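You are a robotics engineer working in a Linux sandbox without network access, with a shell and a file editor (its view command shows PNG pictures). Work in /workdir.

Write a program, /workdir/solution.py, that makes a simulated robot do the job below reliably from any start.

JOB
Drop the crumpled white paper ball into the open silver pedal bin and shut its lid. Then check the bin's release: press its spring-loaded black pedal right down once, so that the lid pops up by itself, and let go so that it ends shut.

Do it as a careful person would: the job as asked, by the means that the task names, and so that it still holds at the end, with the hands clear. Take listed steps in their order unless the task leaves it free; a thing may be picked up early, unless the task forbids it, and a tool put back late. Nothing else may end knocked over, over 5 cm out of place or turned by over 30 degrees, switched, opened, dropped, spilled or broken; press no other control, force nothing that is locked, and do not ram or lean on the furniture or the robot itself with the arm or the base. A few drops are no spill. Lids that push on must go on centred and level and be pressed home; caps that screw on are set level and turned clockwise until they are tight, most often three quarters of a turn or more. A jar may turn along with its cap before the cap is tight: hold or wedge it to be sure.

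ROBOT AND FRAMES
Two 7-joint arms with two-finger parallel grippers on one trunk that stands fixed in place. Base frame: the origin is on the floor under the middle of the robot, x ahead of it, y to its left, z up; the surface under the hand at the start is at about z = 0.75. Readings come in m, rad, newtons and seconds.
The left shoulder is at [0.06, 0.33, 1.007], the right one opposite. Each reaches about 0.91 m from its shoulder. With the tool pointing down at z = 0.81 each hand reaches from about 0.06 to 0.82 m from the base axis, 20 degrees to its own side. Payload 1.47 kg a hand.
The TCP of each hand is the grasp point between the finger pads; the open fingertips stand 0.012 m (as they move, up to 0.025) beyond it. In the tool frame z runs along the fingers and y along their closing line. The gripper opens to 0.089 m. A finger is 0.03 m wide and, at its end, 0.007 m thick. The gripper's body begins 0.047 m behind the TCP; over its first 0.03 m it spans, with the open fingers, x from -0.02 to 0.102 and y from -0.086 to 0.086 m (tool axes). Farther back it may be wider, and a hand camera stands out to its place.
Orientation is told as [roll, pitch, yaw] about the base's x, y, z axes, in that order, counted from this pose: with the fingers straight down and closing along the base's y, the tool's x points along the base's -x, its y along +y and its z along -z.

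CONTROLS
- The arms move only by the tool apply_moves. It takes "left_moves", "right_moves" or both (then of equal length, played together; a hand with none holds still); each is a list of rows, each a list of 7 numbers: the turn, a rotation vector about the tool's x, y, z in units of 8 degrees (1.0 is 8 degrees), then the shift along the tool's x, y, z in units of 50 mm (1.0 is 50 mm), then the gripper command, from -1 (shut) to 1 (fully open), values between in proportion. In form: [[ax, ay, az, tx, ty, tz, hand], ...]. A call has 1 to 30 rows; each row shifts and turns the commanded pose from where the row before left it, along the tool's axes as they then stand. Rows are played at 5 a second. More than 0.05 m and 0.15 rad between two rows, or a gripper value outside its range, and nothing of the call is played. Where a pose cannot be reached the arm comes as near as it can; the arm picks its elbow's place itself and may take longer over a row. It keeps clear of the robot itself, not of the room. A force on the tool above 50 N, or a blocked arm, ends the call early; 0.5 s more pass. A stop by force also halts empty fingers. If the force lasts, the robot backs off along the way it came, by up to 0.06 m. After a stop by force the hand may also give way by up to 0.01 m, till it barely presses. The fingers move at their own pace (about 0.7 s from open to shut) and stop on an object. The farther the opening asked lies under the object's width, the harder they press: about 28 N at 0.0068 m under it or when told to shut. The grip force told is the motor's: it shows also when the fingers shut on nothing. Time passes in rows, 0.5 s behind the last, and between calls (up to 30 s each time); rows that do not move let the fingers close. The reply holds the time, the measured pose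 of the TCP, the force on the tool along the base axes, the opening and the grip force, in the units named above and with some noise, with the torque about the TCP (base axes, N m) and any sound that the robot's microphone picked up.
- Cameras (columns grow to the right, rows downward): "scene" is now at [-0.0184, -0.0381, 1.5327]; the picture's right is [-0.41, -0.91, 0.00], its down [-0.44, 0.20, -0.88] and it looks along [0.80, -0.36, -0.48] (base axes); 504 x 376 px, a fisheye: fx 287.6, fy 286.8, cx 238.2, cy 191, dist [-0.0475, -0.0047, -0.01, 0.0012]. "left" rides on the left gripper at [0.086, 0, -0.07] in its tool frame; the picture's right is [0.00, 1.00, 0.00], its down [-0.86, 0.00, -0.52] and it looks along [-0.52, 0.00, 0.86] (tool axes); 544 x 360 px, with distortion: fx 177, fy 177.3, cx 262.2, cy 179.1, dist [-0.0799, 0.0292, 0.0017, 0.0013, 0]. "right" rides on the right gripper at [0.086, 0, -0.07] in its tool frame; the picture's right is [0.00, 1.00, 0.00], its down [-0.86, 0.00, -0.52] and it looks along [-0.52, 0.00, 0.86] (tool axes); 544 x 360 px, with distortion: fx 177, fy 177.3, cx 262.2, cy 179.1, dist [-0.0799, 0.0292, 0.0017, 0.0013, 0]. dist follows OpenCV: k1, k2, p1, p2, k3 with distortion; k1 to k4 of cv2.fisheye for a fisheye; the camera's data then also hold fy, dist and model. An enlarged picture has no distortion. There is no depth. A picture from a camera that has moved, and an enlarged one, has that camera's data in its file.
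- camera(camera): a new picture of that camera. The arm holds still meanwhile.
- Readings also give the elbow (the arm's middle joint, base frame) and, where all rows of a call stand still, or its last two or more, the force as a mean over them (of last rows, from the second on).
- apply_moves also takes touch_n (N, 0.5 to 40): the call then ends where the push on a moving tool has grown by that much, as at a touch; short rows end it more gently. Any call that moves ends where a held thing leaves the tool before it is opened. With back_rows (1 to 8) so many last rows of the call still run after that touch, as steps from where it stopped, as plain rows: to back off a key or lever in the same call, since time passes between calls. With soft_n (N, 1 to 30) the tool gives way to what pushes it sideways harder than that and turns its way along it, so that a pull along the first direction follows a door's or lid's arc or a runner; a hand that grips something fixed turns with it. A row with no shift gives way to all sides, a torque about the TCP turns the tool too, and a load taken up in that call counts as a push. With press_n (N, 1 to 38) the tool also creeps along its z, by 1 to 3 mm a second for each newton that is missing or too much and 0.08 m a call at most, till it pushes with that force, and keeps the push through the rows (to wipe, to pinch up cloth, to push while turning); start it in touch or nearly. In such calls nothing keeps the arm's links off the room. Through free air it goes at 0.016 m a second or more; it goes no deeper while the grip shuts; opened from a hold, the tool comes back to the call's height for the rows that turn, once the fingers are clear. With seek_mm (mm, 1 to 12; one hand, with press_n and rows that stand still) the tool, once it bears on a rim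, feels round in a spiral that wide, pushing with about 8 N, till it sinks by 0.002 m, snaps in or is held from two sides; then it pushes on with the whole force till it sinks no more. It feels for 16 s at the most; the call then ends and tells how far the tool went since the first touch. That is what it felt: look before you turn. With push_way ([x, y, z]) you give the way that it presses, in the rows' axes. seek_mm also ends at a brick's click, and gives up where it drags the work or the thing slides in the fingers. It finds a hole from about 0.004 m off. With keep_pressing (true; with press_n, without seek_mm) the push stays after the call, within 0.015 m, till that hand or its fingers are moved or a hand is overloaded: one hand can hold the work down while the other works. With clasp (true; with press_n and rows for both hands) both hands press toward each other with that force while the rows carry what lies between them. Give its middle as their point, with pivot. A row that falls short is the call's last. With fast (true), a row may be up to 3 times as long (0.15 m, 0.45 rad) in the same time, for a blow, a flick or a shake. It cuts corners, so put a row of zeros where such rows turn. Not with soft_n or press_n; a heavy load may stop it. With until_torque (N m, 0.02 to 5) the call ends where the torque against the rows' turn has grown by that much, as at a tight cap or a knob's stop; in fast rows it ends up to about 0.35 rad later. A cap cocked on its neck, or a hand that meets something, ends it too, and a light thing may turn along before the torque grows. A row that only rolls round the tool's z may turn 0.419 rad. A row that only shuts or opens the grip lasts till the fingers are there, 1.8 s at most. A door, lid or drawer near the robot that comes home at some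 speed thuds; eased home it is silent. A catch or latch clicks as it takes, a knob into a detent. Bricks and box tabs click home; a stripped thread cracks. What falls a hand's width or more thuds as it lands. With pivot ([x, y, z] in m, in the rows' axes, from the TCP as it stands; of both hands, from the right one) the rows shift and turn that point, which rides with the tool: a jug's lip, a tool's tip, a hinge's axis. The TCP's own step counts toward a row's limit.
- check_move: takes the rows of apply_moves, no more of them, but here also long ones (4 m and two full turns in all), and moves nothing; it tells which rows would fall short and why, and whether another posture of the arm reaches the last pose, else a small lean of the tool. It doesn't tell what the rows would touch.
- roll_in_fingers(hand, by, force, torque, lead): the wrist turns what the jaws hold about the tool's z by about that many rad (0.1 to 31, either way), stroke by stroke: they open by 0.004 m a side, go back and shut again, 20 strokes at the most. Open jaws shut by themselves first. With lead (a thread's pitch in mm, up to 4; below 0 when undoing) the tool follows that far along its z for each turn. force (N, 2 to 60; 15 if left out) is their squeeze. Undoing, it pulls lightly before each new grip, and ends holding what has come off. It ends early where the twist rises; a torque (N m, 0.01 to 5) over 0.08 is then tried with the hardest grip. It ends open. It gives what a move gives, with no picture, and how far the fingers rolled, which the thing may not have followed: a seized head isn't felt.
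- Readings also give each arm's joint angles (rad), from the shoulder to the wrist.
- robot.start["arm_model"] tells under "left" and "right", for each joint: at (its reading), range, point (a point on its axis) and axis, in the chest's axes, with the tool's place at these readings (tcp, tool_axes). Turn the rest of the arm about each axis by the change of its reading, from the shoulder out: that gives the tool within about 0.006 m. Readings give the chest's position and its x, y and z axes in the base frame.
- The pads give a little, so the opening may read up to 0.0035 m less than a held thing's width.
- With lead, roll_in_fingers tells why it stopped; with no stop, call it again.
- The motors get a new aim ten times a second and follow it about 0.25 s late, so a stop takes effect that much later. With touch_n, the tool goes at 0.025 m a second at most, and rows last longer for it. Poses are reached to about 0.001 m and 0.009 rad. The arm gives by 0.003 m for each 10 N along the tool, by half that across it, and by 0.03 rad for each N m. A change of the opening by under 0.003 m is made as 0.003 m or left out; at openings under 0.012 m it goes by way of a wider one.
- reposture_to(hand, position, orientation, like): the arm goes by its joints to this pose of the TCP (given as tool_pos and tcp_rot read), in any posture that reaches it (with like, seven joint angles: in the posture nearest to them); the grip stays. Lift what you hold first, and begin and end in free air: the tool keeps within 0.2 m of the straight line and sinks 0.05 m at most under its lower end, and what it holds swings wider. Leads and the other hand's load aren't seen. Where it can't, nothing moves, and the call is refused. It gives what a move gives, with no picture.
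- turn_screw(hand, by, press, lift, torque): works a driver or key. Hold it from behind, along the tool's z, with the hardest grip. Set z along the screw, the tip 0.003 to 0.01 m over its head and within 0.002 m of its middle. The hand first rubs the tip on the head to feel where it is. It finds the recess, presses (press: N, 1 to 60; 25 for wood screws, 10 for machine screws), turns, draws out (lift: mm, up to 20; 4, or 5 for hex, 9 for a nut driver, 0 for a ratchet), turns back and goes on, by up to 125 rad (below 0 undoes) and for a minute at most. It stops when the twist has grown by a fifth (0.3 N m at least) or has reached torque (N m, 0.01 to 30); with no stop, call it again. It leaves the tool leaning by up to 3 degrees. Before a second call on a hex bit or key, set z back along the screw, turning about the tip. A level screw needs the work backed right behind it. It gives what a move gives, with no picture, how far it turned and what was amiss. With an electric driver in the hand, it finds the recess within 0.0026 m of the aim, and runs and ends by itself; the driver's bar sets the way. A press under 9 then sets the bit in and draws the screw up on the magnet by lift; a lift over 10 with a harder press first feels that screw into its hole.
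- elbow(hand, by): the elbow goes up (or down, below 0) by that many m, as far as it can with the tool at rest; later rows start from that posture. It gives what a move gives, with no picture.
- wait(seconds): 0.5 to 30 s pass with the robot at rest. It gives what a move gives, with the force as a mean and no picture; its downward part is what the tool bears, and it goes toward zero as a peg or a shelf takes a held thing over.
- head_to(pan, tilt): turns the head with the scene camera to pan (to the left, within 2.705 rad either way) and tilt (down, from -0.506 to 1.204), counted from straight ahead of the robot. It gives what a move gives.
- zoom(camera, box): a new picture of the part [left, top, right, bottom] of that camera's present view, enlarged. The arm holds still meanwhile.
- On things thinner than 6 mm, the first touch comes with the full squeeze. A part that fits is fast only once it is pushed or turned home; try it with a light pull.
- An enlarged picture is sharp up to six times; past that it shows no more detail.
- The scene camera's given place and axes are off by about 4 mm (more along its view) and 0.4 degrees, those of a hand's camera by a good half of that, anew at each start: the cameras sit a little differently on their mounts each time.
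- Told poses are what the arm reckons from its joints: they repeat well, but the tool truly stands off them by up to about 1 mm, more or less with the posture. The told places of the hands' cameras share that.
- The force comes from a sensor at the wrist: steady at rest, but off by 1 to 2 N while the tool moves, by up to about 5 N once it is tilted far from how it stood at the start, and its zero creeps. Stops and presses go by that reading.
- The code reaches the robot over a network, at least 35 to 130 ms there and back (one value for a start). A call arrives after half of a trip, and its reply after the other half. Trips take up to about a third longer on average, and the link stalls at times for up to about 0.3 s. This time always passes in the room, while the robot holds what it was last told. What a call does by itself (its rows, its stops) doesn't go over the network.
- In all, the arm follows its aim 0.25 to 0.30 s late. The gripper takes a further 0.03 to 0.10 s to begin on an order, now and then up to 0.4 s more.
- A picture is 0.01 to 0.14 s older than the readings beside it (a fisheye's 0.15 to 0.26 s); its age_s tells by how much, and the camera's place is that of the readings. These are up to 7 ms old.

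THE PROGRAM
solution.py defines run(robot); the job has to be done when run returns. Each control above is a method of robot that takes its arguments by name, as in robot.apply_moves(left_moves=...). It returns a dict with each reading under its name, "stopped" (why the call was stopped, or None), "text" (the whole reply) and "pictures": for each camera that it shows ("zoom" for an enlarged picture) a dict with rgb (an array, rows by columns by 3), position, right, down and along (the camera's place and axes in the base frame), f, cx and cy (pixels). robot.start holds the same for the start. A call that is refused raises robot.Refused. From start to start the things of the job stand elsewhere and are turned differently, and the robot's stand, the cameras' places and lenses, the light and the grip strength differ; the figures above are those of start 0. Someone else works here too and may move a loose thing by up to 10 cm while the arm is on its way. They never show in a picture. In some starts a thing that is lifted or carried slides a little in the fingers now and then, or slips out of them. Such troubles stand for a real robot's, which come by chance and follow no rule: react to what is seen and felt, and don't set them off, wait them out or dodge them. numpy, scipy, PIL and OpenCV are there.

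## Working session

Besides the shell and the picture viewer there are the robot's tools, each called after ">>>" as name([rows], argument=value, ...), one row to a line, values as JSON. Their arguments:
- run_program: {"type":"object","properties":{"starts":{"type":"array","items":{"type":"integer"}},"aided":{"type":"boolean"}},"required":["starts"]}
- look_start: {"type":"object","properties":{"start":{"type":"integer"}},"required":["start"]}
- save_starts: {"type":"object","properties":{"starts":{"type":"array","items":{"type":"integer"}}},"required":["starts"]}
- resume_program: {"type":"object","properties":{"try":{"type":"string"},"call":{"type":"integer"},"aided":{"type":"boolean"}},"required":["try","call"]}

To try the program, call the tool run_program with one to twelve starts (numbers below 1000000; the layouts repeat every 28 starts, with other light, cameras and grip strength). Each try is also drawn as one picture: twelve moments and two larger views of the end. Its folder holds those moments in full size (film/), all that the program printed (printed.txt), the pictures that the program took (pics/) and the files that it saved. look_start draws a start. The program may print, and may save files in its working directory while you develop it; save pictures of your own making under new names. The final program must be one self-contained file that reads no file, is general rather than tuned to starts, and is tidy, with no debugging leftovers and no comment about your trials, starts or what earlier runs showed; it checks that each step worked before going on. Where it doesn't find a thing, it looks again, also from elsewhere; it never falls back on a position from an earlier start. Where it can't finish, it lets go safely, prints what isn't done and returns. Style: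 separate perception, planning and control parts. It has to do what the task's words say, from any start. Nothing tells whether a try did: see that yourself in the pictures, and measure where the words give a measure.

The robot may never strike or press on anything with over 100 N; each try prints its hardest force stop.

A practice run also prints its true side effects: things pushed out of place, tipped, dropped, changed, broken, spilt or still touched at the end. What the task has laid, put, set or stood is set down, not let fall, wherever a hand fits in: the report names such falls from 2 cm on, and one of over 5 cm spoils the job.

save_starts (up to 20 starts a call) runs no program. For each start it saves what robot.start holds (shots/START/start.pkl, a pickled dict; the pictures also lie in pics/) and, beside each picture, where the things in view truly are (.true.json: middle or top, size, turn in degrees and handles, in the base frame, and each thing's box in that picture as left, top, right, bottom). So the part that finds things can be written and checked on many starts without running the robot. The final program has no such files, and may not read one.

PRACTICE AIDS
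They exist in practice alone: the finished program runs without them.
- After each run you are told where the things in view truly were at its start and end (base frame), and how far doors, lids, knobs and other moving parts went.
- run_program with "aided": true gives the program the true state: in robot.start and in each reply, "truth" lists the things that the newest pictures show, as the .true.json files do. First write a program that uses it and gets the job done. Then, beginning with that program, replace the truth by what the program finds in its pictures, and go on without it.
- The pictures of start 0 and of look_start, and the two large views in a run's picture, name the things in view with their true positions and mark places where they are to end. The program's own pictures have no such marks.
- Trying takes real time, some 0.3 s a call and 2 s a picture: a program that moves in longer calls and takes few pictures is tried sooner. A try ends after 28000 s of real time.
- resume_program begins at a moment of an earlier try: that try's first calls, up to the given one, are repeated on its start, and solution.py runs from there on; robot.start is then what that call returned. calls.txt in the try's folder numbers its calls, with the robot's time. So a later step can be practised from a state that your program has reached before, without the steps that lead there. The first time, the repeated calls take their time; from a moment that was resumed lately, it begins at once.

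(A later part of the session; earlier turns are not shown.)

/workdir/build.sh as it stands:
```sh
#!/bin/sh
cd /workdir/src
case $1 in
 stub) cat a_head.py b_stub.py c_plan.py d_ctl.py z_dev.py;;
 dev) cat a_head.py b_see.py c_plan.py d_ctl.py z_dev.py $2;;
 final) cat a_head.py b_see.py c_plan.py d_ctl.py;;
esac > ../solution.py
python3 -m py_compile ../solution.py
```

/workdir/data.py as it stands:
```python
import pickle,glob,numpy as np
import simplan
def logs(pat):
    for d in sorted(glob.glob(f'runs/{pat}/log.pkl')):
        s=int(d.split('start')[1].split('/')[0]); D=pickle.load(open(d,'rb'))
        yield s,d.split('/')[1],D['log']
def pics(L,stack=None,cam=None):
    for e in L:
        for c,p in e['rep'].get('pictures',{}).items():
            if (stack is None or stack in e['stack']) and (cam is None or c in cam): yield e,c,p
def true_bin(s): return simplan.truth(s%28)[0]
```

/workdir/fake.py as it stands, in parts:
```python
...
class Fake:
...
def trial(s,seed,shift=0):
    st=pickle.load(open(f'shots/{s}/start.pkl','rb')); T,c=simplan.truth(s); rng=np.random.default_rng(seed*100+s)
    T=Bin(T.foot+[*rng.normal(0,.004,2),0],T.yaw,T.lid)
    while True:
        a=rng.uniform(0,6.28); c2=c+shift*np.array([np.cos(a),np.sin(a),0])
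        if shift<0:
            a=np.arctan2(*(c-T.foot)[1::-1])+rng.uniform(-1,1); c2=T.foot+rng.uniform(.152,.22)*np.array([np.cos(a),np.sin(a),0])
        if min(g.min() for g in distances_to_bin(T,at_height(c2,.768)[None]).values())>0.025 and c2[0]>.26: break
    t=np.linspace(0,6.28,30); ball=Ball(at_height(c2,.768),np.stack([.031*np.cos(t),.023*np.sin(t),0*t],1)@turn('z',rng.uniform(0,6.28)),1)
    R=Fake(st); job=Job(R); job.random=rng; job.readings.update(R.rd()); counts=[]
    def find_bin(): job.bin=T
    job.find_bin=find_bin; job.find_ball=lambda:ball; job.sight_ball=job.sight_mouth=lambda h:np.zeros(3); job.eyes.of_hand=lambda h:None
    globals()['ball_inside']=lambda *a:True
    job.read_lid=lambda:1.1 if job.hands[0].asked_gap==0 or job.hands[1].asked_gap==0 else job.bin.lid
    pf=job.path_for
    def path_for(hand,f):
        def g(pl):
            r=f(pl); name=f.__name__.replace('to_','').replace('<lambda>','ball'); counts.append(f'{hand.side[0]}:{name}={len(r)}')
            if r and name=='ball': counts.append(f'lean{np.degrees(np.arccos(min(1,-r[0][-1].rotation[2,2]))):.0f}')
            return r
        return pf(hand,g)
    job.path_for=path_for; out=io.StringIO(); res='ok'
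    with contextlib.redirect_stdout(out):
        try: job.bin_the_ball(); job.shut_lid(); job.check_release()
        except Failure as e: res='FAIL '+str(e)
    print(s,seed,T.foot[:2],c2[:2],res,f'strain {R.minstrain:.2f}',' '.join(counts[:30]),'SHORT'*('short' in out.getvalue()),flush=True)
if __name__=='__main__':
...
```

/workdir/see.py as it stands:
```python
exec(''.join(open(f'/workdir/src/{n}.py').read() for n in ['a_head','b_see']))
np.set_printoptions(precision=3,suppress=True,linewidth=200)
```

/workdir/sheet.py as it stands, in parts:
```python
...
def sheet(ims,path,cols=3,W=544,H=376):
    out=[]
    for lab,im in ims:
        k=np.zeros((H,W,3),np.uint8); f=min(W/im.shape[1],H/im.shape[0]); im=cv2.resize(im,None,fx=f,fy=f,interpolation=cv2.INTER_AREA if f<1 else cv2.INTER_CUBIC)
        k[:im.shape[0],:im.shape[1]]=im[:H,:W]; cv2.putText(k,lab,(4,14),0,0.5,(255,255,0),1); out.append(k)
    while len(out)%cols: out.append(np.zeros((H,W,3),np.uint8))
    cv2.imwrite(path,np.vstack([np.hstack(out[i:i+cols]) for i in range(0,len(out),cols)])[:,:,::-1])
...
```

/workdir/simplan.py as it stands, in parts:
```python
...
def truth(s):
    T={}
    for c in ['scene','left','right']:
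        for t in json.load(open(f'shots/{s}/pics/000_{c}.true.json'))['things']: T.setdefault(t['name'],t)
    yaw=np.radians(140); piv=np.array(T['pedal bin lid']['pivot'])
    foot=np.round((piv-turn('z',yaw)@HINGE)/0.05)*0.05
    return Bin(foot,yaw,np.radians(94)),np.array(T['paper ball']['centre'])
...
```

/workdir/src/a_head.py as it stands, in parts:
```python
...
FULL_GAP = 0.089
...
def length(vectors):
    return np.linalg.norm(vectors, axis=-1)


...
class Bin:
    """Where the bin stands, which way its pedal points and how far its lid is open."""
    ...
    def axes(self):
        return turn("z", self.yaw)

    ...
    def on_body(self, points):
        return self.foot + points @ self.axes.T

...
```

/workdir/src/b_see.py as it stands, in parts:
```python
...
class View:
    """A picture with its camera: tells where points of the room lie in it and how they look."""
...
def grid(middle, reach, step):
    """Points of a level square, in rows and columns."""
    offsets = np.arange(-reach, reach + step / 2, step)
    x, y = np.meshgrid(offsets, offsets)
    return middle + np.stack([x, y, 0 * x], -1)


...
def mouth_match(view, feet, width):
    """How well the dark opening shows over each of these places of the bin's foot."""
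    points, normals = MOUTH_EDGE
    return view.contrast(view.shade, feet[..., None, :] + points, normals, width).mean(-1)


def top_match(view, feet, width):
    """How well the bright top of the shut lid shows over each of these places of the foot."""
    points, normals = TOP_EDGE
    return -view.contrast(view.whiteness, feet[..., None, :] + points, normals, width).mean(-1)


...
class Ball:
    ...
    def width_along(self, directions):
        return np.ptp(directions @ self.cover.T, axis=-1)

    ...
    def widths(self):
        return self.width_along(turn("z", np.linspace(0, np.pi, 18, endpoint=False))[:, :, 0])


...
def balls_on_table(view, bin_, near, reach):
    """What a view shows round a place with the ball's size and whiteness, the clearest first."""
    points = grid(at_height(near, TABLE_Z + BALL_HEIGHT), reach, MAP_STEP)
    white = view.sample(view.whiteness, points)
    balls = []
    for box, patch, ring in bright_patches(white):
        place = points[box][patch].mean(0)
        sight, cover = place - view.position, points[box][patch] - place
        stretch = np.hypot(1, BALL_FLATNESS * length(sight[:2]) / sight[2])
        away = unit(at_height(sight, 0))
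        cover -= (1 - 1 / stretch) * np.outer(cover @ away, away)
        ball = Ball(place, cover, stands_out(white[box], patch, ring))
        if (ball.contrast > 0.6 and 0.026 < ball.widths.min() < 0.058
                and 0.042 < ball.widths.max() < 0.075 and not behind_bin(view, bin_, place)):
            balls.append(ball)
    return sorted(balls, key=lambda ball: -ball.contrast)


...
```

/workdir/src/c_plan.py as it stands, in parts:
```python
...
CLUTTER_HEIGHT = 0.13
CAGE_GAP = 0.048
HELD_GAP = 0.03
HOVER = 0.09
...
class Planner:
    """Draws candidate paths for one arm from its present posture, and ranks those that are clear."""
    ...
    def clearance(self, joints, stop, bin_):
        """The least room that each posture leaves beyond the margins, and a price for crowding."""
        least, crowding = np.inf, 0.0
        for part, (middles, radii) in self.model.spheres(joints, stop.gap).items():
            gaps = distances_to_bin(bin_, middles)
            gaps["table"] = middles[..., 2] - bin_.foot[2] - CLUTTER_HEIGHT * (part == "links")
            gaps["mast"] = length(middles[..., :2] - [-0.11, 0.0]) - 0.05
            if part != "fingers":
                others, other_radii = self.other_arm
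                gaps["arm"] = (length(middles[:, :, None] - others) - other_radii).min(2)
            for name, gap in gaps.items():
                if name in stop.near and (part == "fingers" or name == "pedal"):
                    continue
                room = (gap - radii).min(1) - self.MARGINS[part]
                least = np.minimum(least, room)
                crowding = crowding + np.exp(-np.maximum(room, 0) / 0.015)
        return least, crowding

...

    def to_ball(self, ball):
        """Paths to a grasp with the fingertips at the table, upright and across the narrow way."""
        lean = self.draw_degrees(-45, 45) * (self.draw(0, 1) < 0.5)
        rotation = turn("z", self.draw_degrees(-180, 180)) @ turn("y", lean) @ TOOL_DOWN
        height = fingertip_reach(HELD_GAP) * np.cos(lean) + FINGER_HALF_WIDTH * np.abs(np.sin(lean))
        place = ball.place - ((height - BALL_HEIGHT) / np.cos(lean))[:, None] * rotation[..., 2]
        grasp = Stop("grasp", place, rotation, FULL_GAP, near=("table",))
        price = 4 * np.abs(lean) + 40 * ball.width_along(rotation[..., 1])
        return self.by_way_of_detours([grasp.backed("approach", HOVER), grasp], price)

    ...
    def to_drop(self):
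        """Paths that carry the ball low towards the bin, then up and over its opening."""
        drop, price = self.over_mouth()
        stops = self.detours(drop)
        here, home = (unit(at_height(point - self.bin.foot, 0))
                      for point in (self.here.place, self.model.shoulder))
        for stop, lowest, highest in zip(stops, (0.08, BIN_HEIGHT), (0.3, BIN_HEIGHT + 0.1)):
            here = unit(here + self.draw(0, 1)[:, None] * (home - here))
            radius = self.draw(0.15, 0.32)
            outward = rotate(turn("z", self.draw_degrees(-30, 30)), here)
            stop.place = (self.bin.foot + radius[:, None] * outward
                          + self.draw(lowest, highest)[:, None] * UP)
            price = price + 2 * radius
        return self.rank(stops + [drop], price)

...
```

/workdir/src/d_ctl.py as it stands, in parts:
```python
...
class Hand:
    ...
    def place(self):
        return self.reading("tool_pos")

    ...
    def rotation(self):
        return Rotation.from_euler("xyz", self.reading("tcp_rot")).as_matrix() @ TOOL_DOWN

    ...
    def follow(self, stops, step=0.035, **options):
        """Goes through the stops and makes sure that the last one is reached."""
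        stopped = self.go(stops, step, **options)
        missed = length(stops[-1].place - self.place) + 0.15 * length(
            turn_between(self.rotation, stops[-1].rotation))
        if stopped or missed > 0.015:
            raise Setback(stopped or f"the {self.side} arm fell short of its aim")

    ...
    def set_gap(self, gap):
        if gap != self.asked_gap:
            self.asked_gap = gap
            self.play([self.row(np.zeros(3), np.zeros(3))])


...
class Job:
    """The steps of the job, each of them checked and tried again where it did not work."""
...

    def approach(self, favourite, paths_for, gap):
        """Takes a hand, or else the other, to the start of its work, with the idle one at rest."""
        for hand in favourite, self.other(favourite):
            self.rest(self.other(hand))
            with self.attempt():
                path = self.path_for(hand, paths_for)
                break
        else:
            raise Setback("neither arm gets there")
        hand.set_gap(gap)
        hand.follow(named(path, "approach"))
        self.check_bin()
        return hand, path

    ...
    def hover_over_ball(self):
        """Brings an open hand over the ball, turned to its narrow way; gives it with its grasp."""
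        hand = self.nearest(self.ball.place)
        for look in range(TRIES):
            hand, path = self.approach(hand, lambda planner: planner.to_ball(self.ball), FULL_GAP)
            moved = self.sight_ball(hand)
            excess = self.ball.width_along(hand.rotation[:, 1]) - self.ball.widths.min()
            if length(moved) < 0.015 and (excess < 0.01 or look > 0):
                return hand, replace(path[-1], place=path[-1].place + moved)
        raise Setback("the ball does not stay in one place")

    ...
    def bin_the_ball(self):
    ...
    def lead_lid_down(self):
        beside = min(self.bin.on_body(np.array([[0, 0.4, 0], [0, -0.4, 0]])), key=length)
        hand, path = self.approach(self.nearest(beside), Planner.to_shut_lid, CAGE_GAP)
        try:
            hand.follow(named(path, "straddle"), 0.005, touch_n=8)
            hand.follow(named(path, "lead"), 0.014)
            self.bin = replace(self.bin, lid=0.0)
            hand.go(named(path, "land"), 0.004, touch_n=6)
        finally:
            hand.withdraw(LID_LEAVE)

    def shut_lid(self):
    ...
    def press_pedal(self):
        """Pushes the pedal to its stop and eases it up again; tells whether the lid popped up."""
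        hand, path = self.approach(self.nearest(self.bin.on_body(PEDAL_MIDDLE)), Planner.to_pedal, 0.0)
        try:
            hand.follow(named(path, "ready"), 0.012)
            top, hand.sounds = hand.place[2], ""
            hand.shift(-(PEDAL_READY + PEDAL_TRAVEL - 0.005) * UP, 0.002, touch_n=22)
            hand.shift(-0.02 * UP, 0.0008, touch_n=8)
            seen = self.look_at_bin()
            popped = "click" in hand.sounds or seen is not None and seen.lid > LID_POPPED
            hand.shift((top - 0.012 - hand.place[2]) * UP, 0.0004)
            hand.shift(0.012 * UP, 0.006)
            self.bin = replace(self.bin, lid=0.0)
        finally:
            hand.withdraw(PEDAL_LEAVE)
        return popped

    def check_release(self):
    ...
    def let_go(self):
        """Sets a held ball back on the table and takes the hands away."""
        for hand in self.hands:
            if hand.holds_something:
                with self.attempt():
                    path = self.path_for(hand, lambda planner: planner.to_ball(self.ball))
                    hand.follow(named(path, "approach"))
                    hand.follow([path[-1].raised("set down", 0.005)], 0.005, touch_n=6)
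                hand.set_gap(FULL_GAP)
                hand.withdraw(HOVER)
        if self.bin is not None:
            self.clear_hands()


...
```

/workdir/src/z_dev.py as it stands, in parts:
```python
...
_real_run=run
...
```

```bash
cd /workdir && cat > ed.py <<'EOF'
def edit(p,pairs):
    s=open('/workdir/src/'+p).read()
    for a,b in pairs:
        assert s.count(a)==1,(a,s.count(a)); s=s.replace(a,b)
    open('/workdir/src/'+p,'w').write(s)
def between(p,a,b):
    s=open('/workdir/src/'+p).read(); return s[s.index(a):s.index(b)]
EOF
python3 - <<'EOF'
from ed import *
edit('b_see.py',[("0.026 < ball.widths.min()","0.02 < ball.widths.min()"),("< 0.075 and","< 0.082 and")])
edit('c_plan.py',[("CAGE_GAP = 0.048\n","PEDAL_BERTH = 0.01\nNARROW_GAP = 0.062\nCAGE_GAP = 0.048\n"),
('''            gaps["table"] =''','''            gaps["pedal"] -= PEDAL_BERTH
            gaps["table"] ='''),
('''    def to_ball(self, ball):
        """Paths to a grasp with the fingertips at the table, upright and across the narrow way."""
''','''    def to_ball(self, ball):
        """Paths to a grasp with the fingers wide open or, where there is no room, less so."""
        return self.to_grasp(ball, FULL_GAP) or self.to_grasp(ball, NARROW_GAP)

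    def to_grasp(self, ball, gap):
        """Paths to a grasp with the fingertips at the table, upright and across the narrow way."""
'''),
('''rotation, FULL_GAP, near=("table",))
        price = 4 * np.abs(lean) + 40 * ball.width_along(rotation[..., 1])
''','''rotation, gap, near=("table",))
        width = ball.width_along(rotation[..., 1])
        price = np.where(width < gap - 0.008, 4 * np.abs(lean) + 40 * width, np.inf)
''')])
edit('d_ctl.py',[("def approach(self, favourite, paths_for, gap):","def approach(self, favourite, paths_for):"),
("        hand.set_gap(gap)\n        hand.follow(named","        hand.set_gap(path[0].gap)\n        hand.follow(named"),
("planner.to_ball(self.ball), FULL_GAP)","planner.to_ball(self.ball))"),
("Planner.to_shut_lid, CAGE_GAP)","Planner.to_shut_lid)"),("Planner.to_pedal, 0.0)","Planner.to_pedal)")])
EOF
cat > p9.py <<'EOF'
# false alarms / misses of the ball finder on all start pictures and logged lookouts
import data,pickle,simplan,sys
exec(open('see.py').read())
n=hit=fa=0
for s in range(40):
    st=pickle.load(open(f'shots/{s}/start.pkl','rb')); T,c=simplan.truth(s); T=Bin(T.foot,T.yaw,T.lid)
    for cam,p in st['pictures'].items():
        bs=balls_on_table(View(p,cam!='scene'),T,T.foot,0.6); n+=1
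        hit+=any(length((b.place-c)[:2])<.03 for b in bs)
        f=[b for b in bs if length((b.place-c)[:2])>=.03]
        if f: fa+=1; print('FA',s,cam,[(b.place[:2],round(float(b.contrast),2),b.widths.min().round(3),b.widths.max().round(3)) for b in f[:2]])
print('starts',n,hit,fa)
n=hit=fa=0
for s,name,L in data.logs('01[67]*'):
    T=data.true_bin(s); T=Bin(T.foot,T.yaw,T.lid)
    for e,cam,p in data.pics(L,'lookouts'):
        c=np.array(e['truth']['paper ball']['centre']); bs=balls_on_table(View(p,cam!='scene'),T,T.foot,0.6); n+=1
        hit+=any(length((b.place-c)[:2])<.03 for b in bs)
        f=[b for b in bs if length((b.place-c)[:2])>=.03]
        if f: fa+=1; print('FA',name,e['n'],cam,[(b.place[:2],round(float(b.contrast),2),b.widths.min().round(3),b.widths.max().round(3)) for b in f[:2]])
print('lookouts',n,hit,fa)
EOF
python3 p9.py
```

```text
starts 120 114 0
FA 017_start1 36 right [(array([ 0.638, -0.403]), 0.62, np.float64(0.029), np.float64(0.069))]
FA 017_start9 41 right [(array([ 0.853, -0.56 ]), 0.69, np.float64(0.055), np.float64(0.081))]
lookouts 76 64 2
```

```bash
cd /workdir && python3 - <<'EOF'
s=open('fake.py').read()
s=s.replace("def find_bin(): job.bin=T","def find_bin(): job.bin=job.bin_from_head=T")
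s=s.replace("    job.read_lid=lambda:1.1 if job.hands[0].asked_gap==0 or job.hands[1].asked_gap==0 else job.bin.lid\n","    job.look_at_bin=lambda *a:replace(job.bin,lid=1.1 if (job.hands[0].asked_gap==0 or job.hands[1].asked_gap==0) and job.bin.shut else job.bin.lid)\n")
s=s.replace("counts.append(f'lean{np.degrees(np.arccos(min(1,-r[0][-1].rotation[2,2]))):.0f}')","counts.append(f'lean{np.degrees(np.arccos(min(1,-r[0][-1].rotation[2,2]))):.0f}/gap{r[0][0].gap}')")
s=s.replace("        if shift<0:\n","        if shift==-2:\n            c2=T.on_body(np.array([rng.uniform(.1,.25),rng.uniform(0,.13),0]))\n        elif shift<0:\n")
s=s.replace("        try: job.bin_the_ball(); job.shut_lid(); job.check_release()","        try:\n            job.bin_the_ball()\n            if shift>=0: job.shut_lid(); job.check_release()")
open('fake.py','w').write(s)
EOF
(timeout 560 python3 fake.py 'range(0,28,2)' 3 -2 > f1.txt &  timeout 560 python3 fake.py 'range(1,28,2)' 3 -1 > f2.txt; wait); cut -c1-200 f1.txt f2.txt
```

```text
0 3 [0.6 0.1] [0.43 0.11] ok strain 0.29 r:rest=1351 l:ball=3 lean34/gap0.089 l:drop=336 
2 3 [ 0.6 -0. ] [0.38 0.06] ok strain 0.45 r:rest=1333 l:ball=159 lean0/gap0.089 l:drop=276 
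4 3 [ 0.55 -0.05] [ 0.38 -0.03] FAIL the ball did not get into the bin strain 0.44 l:rest=1417 r:ball=0 r:ball=0 r:ball=0 r:rest=1335 l:ball=0 l:ball=0 l:ball=0 r:ball=0 r:ball=0 r:ball=0 l:ball=0 l:b
6 3 [0.65 0.15] [0.39 0.2 ] ok strain 0.36 r:rest=1351 l:ball=369 lean0/gap0.089 l:drop=310 
8 3 [ 0.65 -0.05] [0.41 0.02] ok strain 0.27 r:rest=1315 l:ball=410 lean0/gap0.089 l:drop=178 
10 3 [0.6 0.1] [0.42 0.2 ] ok strain 0.46 r:rest=1354 l:ball=41 lean0/gap0.089 l:ball=30 lean0/gap0.089 l:drop=264 
12 3 [0.6 0.1] [0.4  0.24] ok strain 0.37 r:rest=1356 l:ball=187 lean0/gap0.089 l:ball=106 lean0/gap0.089 l:drop=230 
14 3 [ 0.65 -0.15] [ 0.42 -0.1 ] ok strain 0.44 l:rest=1404 r:ball=239 lean0/gap0.089 r:drop=251 
16 3 [0.54 0.  ] [0.34 0.02] ok strain 0.44 r:rest=1334 l:ball=29 lean6/gap0.089 l:drop=268 
18 3 [ 0.5 -0.1] [0.27 0.01] ok strain 0.25 r:rest=1300 l:ball=278 lean0/gap0.089 l:drop=263 
20 3 [0.66 0.05] [0.48 0.14] ok strain 0.16 r:rest=1355 l:ball=66 lean7/gap0.089 l:drop=212 
1 3 [ 0.55 -0.06] [ 0.45 -0.25] ok strain 0.39 l:rest=1407 r:ball=149 lean0/gap0.089 r:drop=212 
3 3 [ 0.55 -0.05] [ 0.34 -0.05] ok strain 0.39 l:rest=1425 r:ball=93 lean5/gap0.089 r:drop=239 
5 3 [0.61 0.1 ] [ 0.66 -0.05] ok strain 0.50 l:rest=1422 r:ball=7 lean25/gap0.089 r:drop=132 
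7 3 [ 0.6 -0.1] [ 0.55 -0.26] ok strain 0.52 l:rest=1410 r:ball=19 lean14/gap0.089 r:drop=229 
9 3 [ 0.49 -0.05] [ 0.53 -0.21] ok strain 0.53 l:rest=1405 r:ball=9 lean16/gap0.089 r:drop=162 
11 3 [0.6 0.1] [ 0.58 -0.06] ok strain 0.52 l:rest=1409 r:ball=15 lean13/gap0.089 r:drop=146 
13 3 [0.6 0. ] [ 0.41 -0.05] ok strain 0.23 l:rest=1406 r:ball=41 lean2/gap0.089 r:ball=22 lean2/gap0.089 r:drop=246 
15 3 [0.6 0.1] [ 0.75 -0.06] ok strain 0.34 l:rest=1417 r:ball=14 lean14/gap0.089 r:drop=52 
17 3 [0.6 0.2] [0.66 0.05] ok strain 0.47 r:rest=1359 l:ball=0 l:ball=0 l:ball=0 l:rest=1394 r:ball=5 lean14/gap0.089 r:drop=52 
19 3 [0.56 0.04] [0.38 0.06] ok strain 0.45 r:rest=1317 l:ball=9 lean10/gap0.089 l:drop=206 
21 3 [0.55 0.15] [0.67 0.  ] ok strain 0.46 r:rest=1344 l:ball=0 l:ball=0 l:ball=0 l:rest=1404 r:ball=21 lean20/gap0.089 r:drop=80 
23 3 [0.55 0.06] [ 0.56 -0.1 ] ok strain 0.47 l:rest=1407 r:ball=10 lean16/gap0.089 r:drop=206 
25 3 [0.6 0.1] [ 0.57 -0.06] ok strain 0.52 l:rest=1406 r:ball=14 lean12/gap0.089 r:ball=19 lean14/gap0.089 r:drop=161 
27 3 [ 0.55 -0.05] [ 0.37 -0.15] ok strain 0.30 l:rest=1410 r:ball=72 lean0/gap0.089 r:drop=207 
```

```bash
cd /workdir && python3 - <<'EOF'
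from ed import *
edit('c_plan.py',[("            price = price + 2 * radius\n","            price = price + 2 * radius + np.maximum(outward @ self.bin.axes[:, 0], 0)\n"),
('"""Paths that carry the ball low towards the bin, then up and over its opening."""','"""Paths that carry the ball low to the bin, wide of the pedal, then up over its opening."""')])
EOF
cat > src/x_move.py <<'EOF'
def _experiment(robot):
    """A wrong belief stands for a move by somebody else just after the last look."""
    rng=np.random.default_rng(int(robot.start['pictures']['scene']['rgb'].sum())+SALT)
    kind=KINDS[rng.integers(len(KINDS))]; a=rng.uniform(0,6.28); d=rng.uniform(0.05,0.1)*np.array([np.cos(a),np.sin(a),0]); dyaw=rng.uniform(-.25,.25)
    print('SCENARIO',kind,d,round(dyaw,2)); done=[]
    def once(cls,name,f,after=False):
        old=getattr(cls,name)
        def new(self,*a,**k):
            if not done and not after: done.append(1); f(self)
            r=old(self,*a,**k)
            if not done: done.append(1); f(self)
            return r
        setattr(cls,name,new)
    def ball(job): job.ball=replace(job.ball,place=job.ball.place+d)
    def bin_(job):
        job.bin=replace(job.bin,foot=job.bin.foot+d,yaw=job.bin.yaw+dyaw); job.bin_from_head=replace(job.bin_from_head,foot=job.bin_from_head.foot+d,yaw=job.bin.yaw)
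    if kind=='ball': once(Job,'pick',ball)
    if kind=='bin-pick': once(Job,'pick',bin_)
    if kind=='bin-carry':
        old=Job.path_for
        def pf(self,hand,f):
            if f is Planner.to_drop and not done: done.append(1); bin_(self)
            return old(self,hand,f)
        Job.path_for=pf
    if kind=='bin-lid': once(Job,'lead_lid_down',bin_)
    if kind=='bin-pedal': once(Job,'press_pedal',bin_)
    _real_run(robot)
SALT,KINDS=0,['ball','bin-pick','bin-carry','bin-lid','bin-pedal']
EOF
./build.sh dev x_move.py
```

```text
(no output)
```

>>> run_program(starts=[0,1,2,5,7,8,11,12,13,16,17,19], aided=true)

```text
start 0: the program ran to its end; ended at 154 s after 90 calls; force stops 0; side effects: none; picture: runs/018_start0/film.png
truly, at the start (base frame, m): paper ball middle [0.323, -0.224, 0.763], turned 39.0 degrees; pedal bin lid middle [0.713, 0.005, 1.224], turned to 94.0 degrees (shut 0.0, open 94.0); pedal middle [0.485, 0.196, 0.789], turned to -0.0 degrees (shut 0.0, open 6.0)
truly, at the end (base frame, m): paper ball middle [0.578, 0.107, 0.787], turned -99.0 degrees; pedal bin lid middle [0.599, 0.101, 1.113], turned to -0.0 degrees (shut 0.0, open 94.0); pedal middle [0.485, 0.196, 0.789], turned to -0.0 degrees (shut 0.0, open 6.0)
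truly, parts that move: pedal bin lid turns from 0 (shut) to 94 (open) degrees: 94 at the start, -0 to 94 on the way, -0 at the end; pedal turns from 0 (shut) to 6 (open) degrees: -0 at the start, -0 to 6.3 on the way, -0 at the end
SCENARIO bin-pick [0.0697 0.0702 0.    ] 0.15
Setback: the bin has been moved.
Done: dropping the ball into the bin.
Done: shutting the lid.
Done: checking the pedal.

start 1: the program ran to its end; ended at 162 s after 88 calls; force stops 0; side effects: none; picture: runs/018_start1/film.png
truly, at the start (base frame, m): paper ball middle [0.311, -0.116, 0.763], turned -11.0 degrees; pedal bin lid middle [0.663, -0.145, 1.224], turned to 94.0 degrees (shut 0.0, open 94.0); pedal middle [0.435, 0.046, 0.789], turned to -0.0 degrees (shut 0.0, open 6.0)
truly, at the end (base frame, m): paper ball middle [0.52, -0.07, 0.787], turned -119.0 degrees; pedal bin lid middle [0.549, -0.049, 1.113], turned to -0.0 degrees (shut 0.0, open 94.0); pedal middle [0.435, 0.046, 0.789], turned to -0.0 degrees (shut 0.0, open 6.0)
truly, parts that move: pedal bin lid turns from 0 (shut) to 94 (open) degrees: 94 at the start, -0 to 94 on the way, -0 at the end; pedal turns from 0 (shut) to 6 (open) degrees: -0 at the start, -0 to 6.4 on the way, -0 at the end
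SCENARIO bin-pedal [-0.0171  0.0751  0.    ] 0.06
Done: dropping the ball into the bin.
Done: shutting the lid.
Setback: the bin has been moved.
Done: checking the pedal.

start 2: the program ran to its end; ended at 172 s after 88 calls; force stops 0; side effects: none; picture: runs/018_start2/film.png
truly, at the start (base frame, m): paper ball middle [0.444, -0.303, 0.763], turned 153.0 degrees; pedal bin lid middle [0.713, -0.095, 1.224], turned to 94.0 degrees (shut 0.0, open 94.0); pedal middle [0.485, 0.096, 0.789], turned to -0.0 degrees (shut 0.0, open 6.0)
truly, at the end (base frame, m): paper ball middle [0.616, -0.077, 0.786], turned -76.0 degrees; pedal bin lid middle [0.599, 0.001, 1.113], turned to -0.0 degrees (shut 0.0, open 94.0); pedal middle [0.485, 0.096, 0.789], turned to -0.0 degrees (shut 0.0, open 6.0)
truly, parts that move: pedal bin lid turns from 0 (shut) to 94 (open) degrees: 94 at the start, -0 to 94 on the way, -0 at the end; pedal turns from 0 (shut) to 6 (open) degrees: -0 at the start, -0 to 6.4 on the way, -0 at the end
SCENARIO bin-pedal [ 0.0824 -0.0026  0.    ] -0.24
Done: dropping the ball into the bin.
Done: shutting the lid.
Setback: the bin has been moved.
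Done: checking the pedal.

start 5: the program ran to its end; ended at 142 s after 78 calls; force stops 0; side effects: none; picture: runs/018_start5/film.png
truly, at the start (base frame, m): paper ball middle [0.672, -0.172, 0.763], turned 64.0 degrees; pedal bin lid middle [0.713, 0.005, 1.224], turned to 94.0 degrees (shut 0.0, open 94.0); pedal middle [0.485, 0.196, 0.789], turned to -0.0 degrees (shut 0.0, open 6.0)
truly, at the end (base frame, m): paper ball middle [0.68, 0.077, 0.787], turned 103.0 degrees; pedal bin lid middle [0.599, 0.101, 1.113], turned to -0.0 degrees (shut 0.0, open 94.0); pedal middle [0.485, 0.196, 0.789], turned to -0.0 degrees (shut 0.0, open 6.0)
truly, parts that move: pedal bin lid turns from 0 (shut) to 94 (open) degrees: 94 at the start, -0 to 94 on the way, -0 at the end; pedal turns from 0 (shut) to 6 (open) degrees: -0 at the start, -0 to 6.4 on the way, -0 at the end
SCENARIO ball [-0.01   -0.0529  0.    ] 0.08
Done: dropping the ball into the bin.
Done: shutting the lid.
Done: checking the pedal.

start 7: the program ran to its end; ended at 141 s after 78 calls; force stops 0; side effects: none; picture: runs/018_start7/film.png
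truly, at the start (base frame, m): paper ball middle [0.356, -0.222, 0.763], turned 20.0 degrees; pedal bin lid middle [0.713, -0.195, 1.224], turned to 94.0 degrees (shut 0.0, open 94.0); pedal middle [0.485, -0.004, 0.789], turned to -0.0 degrees (shut 0.0, open 6.0)
truly, at the end (base frame, m): paper ball middle [0.667, -0.151, 0.786], turned -106.0 degrees; pedal bin lid middle [0.599, -0.099, 1.113], turned to -0.0 degrees (shut 0.0, open 94.0); pedal middle [0.485, -0.003, 0.789], turned to -0.0 degrees (shut 0.0, open 6.0)
truly, parts that move: pedal bin lid turns from 0 (shut) to 94 (open) degrees: 94 at the start, -0 to 94 on the way, -0 at the end; pedal turns from 0 (shut) to 6 (open) degrees: -0 at the start, -0 to 6.4 on the way, -0 at the end
SCENARIO ball [0.0482 0.0403 0.    ] 0.12
Done: dropping the ball into the bin.
Done: shutting the lid.
Done: checking the pedal.

start 8: the program ran to its end; ended at 158 s after 89 calls; force stops 0; side effects: none; picture: runs/018_start8/film.png
truly, at the start (base frame, m): paper ball middle [0.711, -0.281, 0.763], turned -7.0 degrees; pedal bin lid middle [0.763, -0.145, 1.224], turned to 94.0 degrees (shut 0.0, open 94.0); pedal middle [0.535, 0.046, 0.789], turned to -0.0 degrees (shut 0.0, open 6.0)
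truly, at the end (base frame, m): pedal bin lid middle [0.668, -0.026, 1.113], turned to -0.0 degrees (shut 0.0, open 94.0); pedal middle [0.546, 0.059, 0.789], turned to -0.0 degrees (shut 0.0, open 6.0)
truly, parts that move: pedal bin lid turns from 0 (shut) to 94 (open) degrees: 94 at the start, -0 to 94 on the way, -0 at the end; pedal turns from 0 (shut) to 6 (open) degrees: -0 at the start, -0 to 6.4 on the way, -0 at the end
SCENARIO bin-carry [0.0323 0.0801 0.    ] 0.21
Setback: the bin has been moved.
Done: dropping the ball into the bin.
Done: shutting the lid.
Done: checking the pedal.

start 11: the program ran to its end; ended at 208 s after 103 calls; force stops 0; side effects: none; picture: runs/018_start11/film.png
truly, at the start (base frame, m): paper ball middle [0.426, -0.195, 0.763], turned 39.0 degrees; pedal bin lid middle [0.713, 0.005, 1.224], turned to 94.0 degrees (shut 0.0, open 94.0); pedal middle [0.485, 0.196, 0.789], turned to -0.0 degrees (shut 0.0, open 6.0)
truly, at the end (base frame, m): paper ball middle [0.558, 0.036, 0.786], turned -143.0 degrees; pedal bin lid middle [0.599, 0.101, 1.113], turned to -0.0 degrees (shut 0.0, open 94.0); pedal middle [0.485, 0.196, 0.789], turned to -0.0 degrees (shut 0.0, open 6.0)
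truly, parts that move: pedal bin lid turns from 0 (shut) to 94 (open) degrees: 94 at the start, -0 to 94 on the way, -0 at the end; pedal turns from 0 (shut) to 6 (open) degrees: -0 at the start, -0 to 6.3 on the way, -0 at the end
SCENARIO bin-pedal [0.0672 0.0668 0.    ] -0.23
Done: dropping the ball into the bin.
Done: shutting the lid.
Done: checking the pedal.

start 12: the program ran to its end; ended at 204 s after 97 calls; force stops 0; side effects: none; picture: runs/018_start12/film.png
truly, at the start (base frame, m): paper ball middle [0.647, -0.146, 0.763], turned -54.0 degrees; pedal bin lid middle [0.713, 0.005, 1.224], turned to 94.0 degrees (shut 0.0, open 94.0); pedal middle [0.485, 0.196, 0.789], turned to -0.0 degrees (shut 0.0, open 6.0)
truly, at the end (base frame, m): paper ball middle [0.64, 0.113, 0.795], turned -167.0 degrees; pedal bin lid middle [0.599, 0.101, 1.113], turned to -0.0 degrees (shut 0.0, open 94.0); pedal middle [0.485, 0.196, 0.789], turned to -0.0 degrees (shut 0.0, open 6.0)
truly, parts that move: pedal bin lid turns from 0 (shut) to 94 (open) degrees: 94 at the start, -0 to 94 on the way, -0 at the end; pedal turns from 0 (shut) to 6 (open) degrees: -0 at the start, -0 to 6.3 on the way, -0 at the end
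SCENARIO bin-pedal [-0.0264  0.0446  0.    ] 0.02
Done: dropping the ball into the bin.
Done: shutting the lid.
Done: checking the pedal.

start 13: the program ran to its end; ended at 168 s after 90 calls; force stops 0; side effects: none; picture: runs/018_start13/film.png
truly, at the start (base frame, m): paper ball middle [0.383, -0.102, 0.763], turned -93.0 degrees; pedal bin lid middle [0.713, -0.095, 1.224], turned to 94.0 degrees (shut 0.0, open 94.0); pedal middle [0.485, 0.096, 0.789], turned to -0.0 degrees (shut 0.0, open 6.0)
truly, at the end (base frame, m): paper ball middle [0.548, -0.029, 0.787], turned -3.0 degrees; pedal bin lid middle [0.599, 0.001, 1.113], turned to -0.0 degrees (shut 0.0, open 94.0); pedal middle [0.485, 0.096, 0.789], turned to -0.0 degrees (shut 0.0, open 6.0)
truly, parts that move: pedal bin lid turns from 0 (shut) to 94 (open) degrees: 94 at the start, -0 to 94 on the way, -0 at the end; pedal turns from 0 (shut) to 6 (open) degrees: -0 at the start, -0 to 6.4 on the way, -0 at the end
SCENARIO bin-lid [-0.0279  0.0644  0.    ] -0.06
Done: dropping the ball into the bin.
Setback: the bin has been moved.
Done: shutting the lid.
Done: checking the pedal.

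start 16: the program ran to its end; ended at 173 s after 95 calls; force stops 0; side effects: none; picture: runs/018_start16/film.png
truly, at the start (base frame, m): paper ball middle [0.282, -0.224, 0.763], turned 35.0 degrees; pedal bin lid middle [0.663, -0.095, 1.224], turned to 94.0 degrees (shut 0.0, open 94.0); pedal middle [0.435, 0.096, 0.789], turned to -0.0 degrees (shut 0.0, open 6.0)
truly, at the end (base frame, m): paper ball middle [0.606, 0.064, 0.786], turned -97.0 degrees; pedal bin lid middle [0.549, 0.001, 1.113], turned to -0.0 degrees (shut 0.0, open 94.0); pedal middle [0.435, 0.096, 0.789], turned to -0.0 degrees (shut 0.0, open 6.0)
truly, parts that move: pedal bin lid turns from 0 (shut) to 94 (open) degrees: 94 at the start, -0 to 94 on the way, -0 at the end; pedal turns from 0 (shut) to 6 (open) degrees: -0 at the start, -0 to 6.4 on the way, -0 at the end
SCENARIO bin-lid [0.0537 0.069  0.    ] -0.2
Done: dropping the ball into the bin.
Setback: the bin has been moved.
Done: shutting the lid.
Done: checking the pedal.

start 17: the program ran to its end; ended at 121 s after 114 calls; force stops 0; side effects: none; picture: runs/018_start17/film.png
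truly, at the start (base frame, m): paper ball middle [0.536, -0.055, 0.763], turned 142.0 degrees; pedal bin lid middle [0.713, 0.105, 1.224], turned to 94.0 degrees (shut 0.0, open 94.0); pedal middle [0.485, 0.296, 0.789], turned to -0.0 degrees (shut 0.0, open 6.0)
truly, at the end (base frame, m): paper ball middle [0.536, -0.059, 0.763], turned 148.0 degrees; pedal bin lid middle [0.713, 0.105, 1.224], turned to 94.0 degrees (shut 0.0, open 94.0); pedal middle [0.485, 0.296, 0.789], turned to -0.0 degrees (shut 0.0, open 6.0)
truly, parts that move: pedal bin lid turns from 0 (shut) to 94 (open) degrees: 94 at the start, 94 to 94 on the way, 94 at the end; pedal turns from 0 (shut) to 6 (open) degrees: -0 at the start, -0 to -0 on the way, -0 at the end
SCENARIO bin-carry [-0.0793  0.0545  0.    ] 0.01
Setback: the opening of the bin is not seen under the hand.
Setback: the opening of the bin is not seen under the hand.
Setback: the opening of the bin is not seen under the hand.
Setback: the opening of the bin is not seen under the hand.
Setback: the opening of the bin is not seen under the hand.
Setback: the opening of the bin is not seen under the hand.
Setback: the opening of the bin is not seen under the hand.
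Setback: the opening of the bin is not seen under the hand.
Setback: the opening of the bin is not seen under the hand.
Setback: the opening of the bin is not seen under the hand.
Not done: dropping the ball into the bin, shutting the lid, checking the pedal (the ball did not get into the bin).

start 19: the program ran to its end; ended at 214 s after 131 calls; force stops 0; side effects: none; picture: runs/018_start19/film.png
truly, at the start (base frame, m): paper ball middle [0.294, -0.049, 0.763], turned -115.0 degrees; pedal bin lid middle [0.663, -0.045, 1.224], turned to 94.0 degrees (shut 0.0, open 94.0); pedal middle [0.435, 0.146, 0.789], turned to -0.0 degrees (shut 0.0, open 6.0)
truly, at the end (base frame, m): paper ball middle [0.605, 0.019, 0.787], turned 18.0 degrees; pedal bin lid middle [0.56, 0.055, 1.113], turned to -0.0 degrees (shut 0.0, open 94.0); pedal middle [0.44, 0.144, 0.789], turned to -0.0 degrees (shut 0.0, open 6.0)
truly, parts that move: pedal bin lid turns from 0 (shut) to 94 (open) degrees: 94 at the start, -0 to 94 on the way, -0 at the end; pedal turns from 0 (shut) to 6 (open) degrees: -0 at the start, -0 to 6.3 on the way, -0 at the end
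SCENARIO bin-carry [ 0.0953 -0.0092  0.    ] -0.09
Setback: the bin has been moved.
Setback: no clear path was found for the right arm.
Setback: no clear path was found for the right arm.
Setback: no clear path was found for the right arm.
Setback: no clear path was found for the right arm.
Setback: no clear path was found for the right arm.
Setback: no clear path was found for the right arm.
Setback: the opening of the bin is not seen under the hand.
Done: dropping the ball into the bin.
Done: shutting the lid.
Done: checking the pedal.
```

```bash
cd /workdir && python3 - <<'EOF'
import data,sheet
exec(open('see.py').read())
ims=[]
for pat,stack,cams,k in (('018_start17','drop',['zoom'],1),('018_start17','sight_mouth',None,0),('018_start17','sight_mouth',None,3),('018_start11','press_pedal',['zoom'],0),('018_start12','press_pedal',['zoom'],0),('018_start19','sight_mouth',None,0)):
    s,name,L=next(data.logs(pat)); e,c,p=list(data.pics(L,stack,cams))[k]; ims.append((f"{name} {e['n']}",p['rgb']))
    V=View(p,c!='zoom'); T=data.true_bin(s); feet=grid(T.foot,0.03,0.003).reshape(-1,3)
    print(name,e['n'],mouth_match(V,feet,.005).max(),mouth_match(V,feet,.004).max(),top_match(V,feet,.005).max())
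sheet.sheet(ims,'v/a.png')
EOF
grep -v 'towards\|close_up' runs/018_start11/trace.txt | sed -E "s/q \[[^]]*\]//; s/\{'ball.*//" | sed -n '/press_pedal/,$p' | head -24 | cut -c1-200
```

```text
018_start17 33 0.3576232 0.35550871 0.13091862
018_start17 34 0.22772054 0.21808223 0.12628387
018_start17 58 0.2786512 0.2840726 0.18446887
018_start11 63 0.18740256 0.18283498 0.36270633
018_start12 57 0.16600977 0.16771023 0.33816215
018_start19 66 0.37593076 0.36923203 0.15426886
58 88.7 press_pedal/approach/set_gap l 1 [0.2801, 0.481, 1.2294] F [-0.1, 0.1, -0.1] gap 0.0   
59 92.6 approach/follow/go l 16 [0.5422, 0.3035, 0.8946] F [-0.2, 0.2, 0.1] gap 0.0   
   >> look_at_bin None
64 96.7 press_pedal/follow/go l 5 [0.5706, 0.2923, 0.8432] F [-0.2, 0.1, -0.1] gap 0.0   
65 102.1 new/press_pedal/shift l 24 [0.5715, 0.2923, 0.7969] F [-0.2, -0.3, -0.1] gap 0.0   
66 107.9 new/press_pedal/shift l 26 [0.5718, 0.2922, 0.7788] F [-0.9, 0.8, 3.7] gap 0.0   
   >> look_at_bin Bin(foot=array([0.6073, 0.1067, 0.7492]), yaw=np.float64(2.4576417763286935), lid=np.float64(0.0))
69 114.9 new/press_pedal/shift l 30 [0.5728, 0.2914, 0.7872] F [-0.4, 0.0, -0.2] gap 0.0   
70 121.5 new/press_pedal/shift l 30 [0.5729, 0.2906, 0.7977] F [-0.8, 0.1, -0.3] gap 0.0   
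71 128.1 new/press_pedal/shift l 30 [0.5736, 0.2909, 0.8092] F [-0.3, 0.2, -0.3] gap 0.0   
72 134.7 new/press_pedal/shift l 30 [0.5742, 0.2903, 0.8201] F [-0.7, 0.1, 0.0] gap 0.0   
73 137.5 new/press_pedal/shift l 11 [0.5742, 0.2904, 0.8228] F [-0.4, 0.2, -0.1] gap 0.0   
74 138.7 new/press_pedal/shift l 3 [0.5748, 0.2901, 0.8355] F [-0.6, 0.0, -0.4] gap 0.0   
75 140.5 press_pedal/withdraw/shift l 6 [0.5473, 0.3022, 0.8874] F [-0.4, 0.1, -0.3] gap 0.0   
76 check every row is in reach
77 149.1 rest/follow/go l 17 [0.2794, 0.4805, 1.23] F [-0.4, -0.3, -0.3] gap 0.0   
78 150.5 clear_hands/rest/set_gap l 1 [0.28, 0.4806, 1.2293] F [-0.2, 0.1, -0.2] gap 0.0889   
   >> look_at_bin Bin(foot=array([0.6074, 0.1067, 0.7492]), yaw=np.float64(2.4579174285363665), lid=np.float64(0.0))
81 check every row is in reach
82 155.2 press_pedal/approach/set_gap l 1 [0.28, 0.4806, 1.2294] F [-0.2, 0.0, -0.3] gap 0.0   
83 159.3 approach/follow/go l 17 [0.4539, 0.216, 0.8964] F [-0.5, 0.5, -0.1] gap 0.0   
   >> look_at_bin Bin(foot=array([0.6088, 0.1074, 0.7492]), yaw=np.float64(2.4742043780207315), lid=np.float64(0.0))
88 163.7 press_pedal/follow/go l 6 [0.4761, 0.1988, 0.8435] F [-0.5, 0.1, -0.2] gap 0.0   
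89 169.1 new/press_pedal/shift l 24 [0.4769, 0.1984, 0.8025] F [-1.5, 2.0, 9.8] gap 0.0  {'heard': 'click'} 
```

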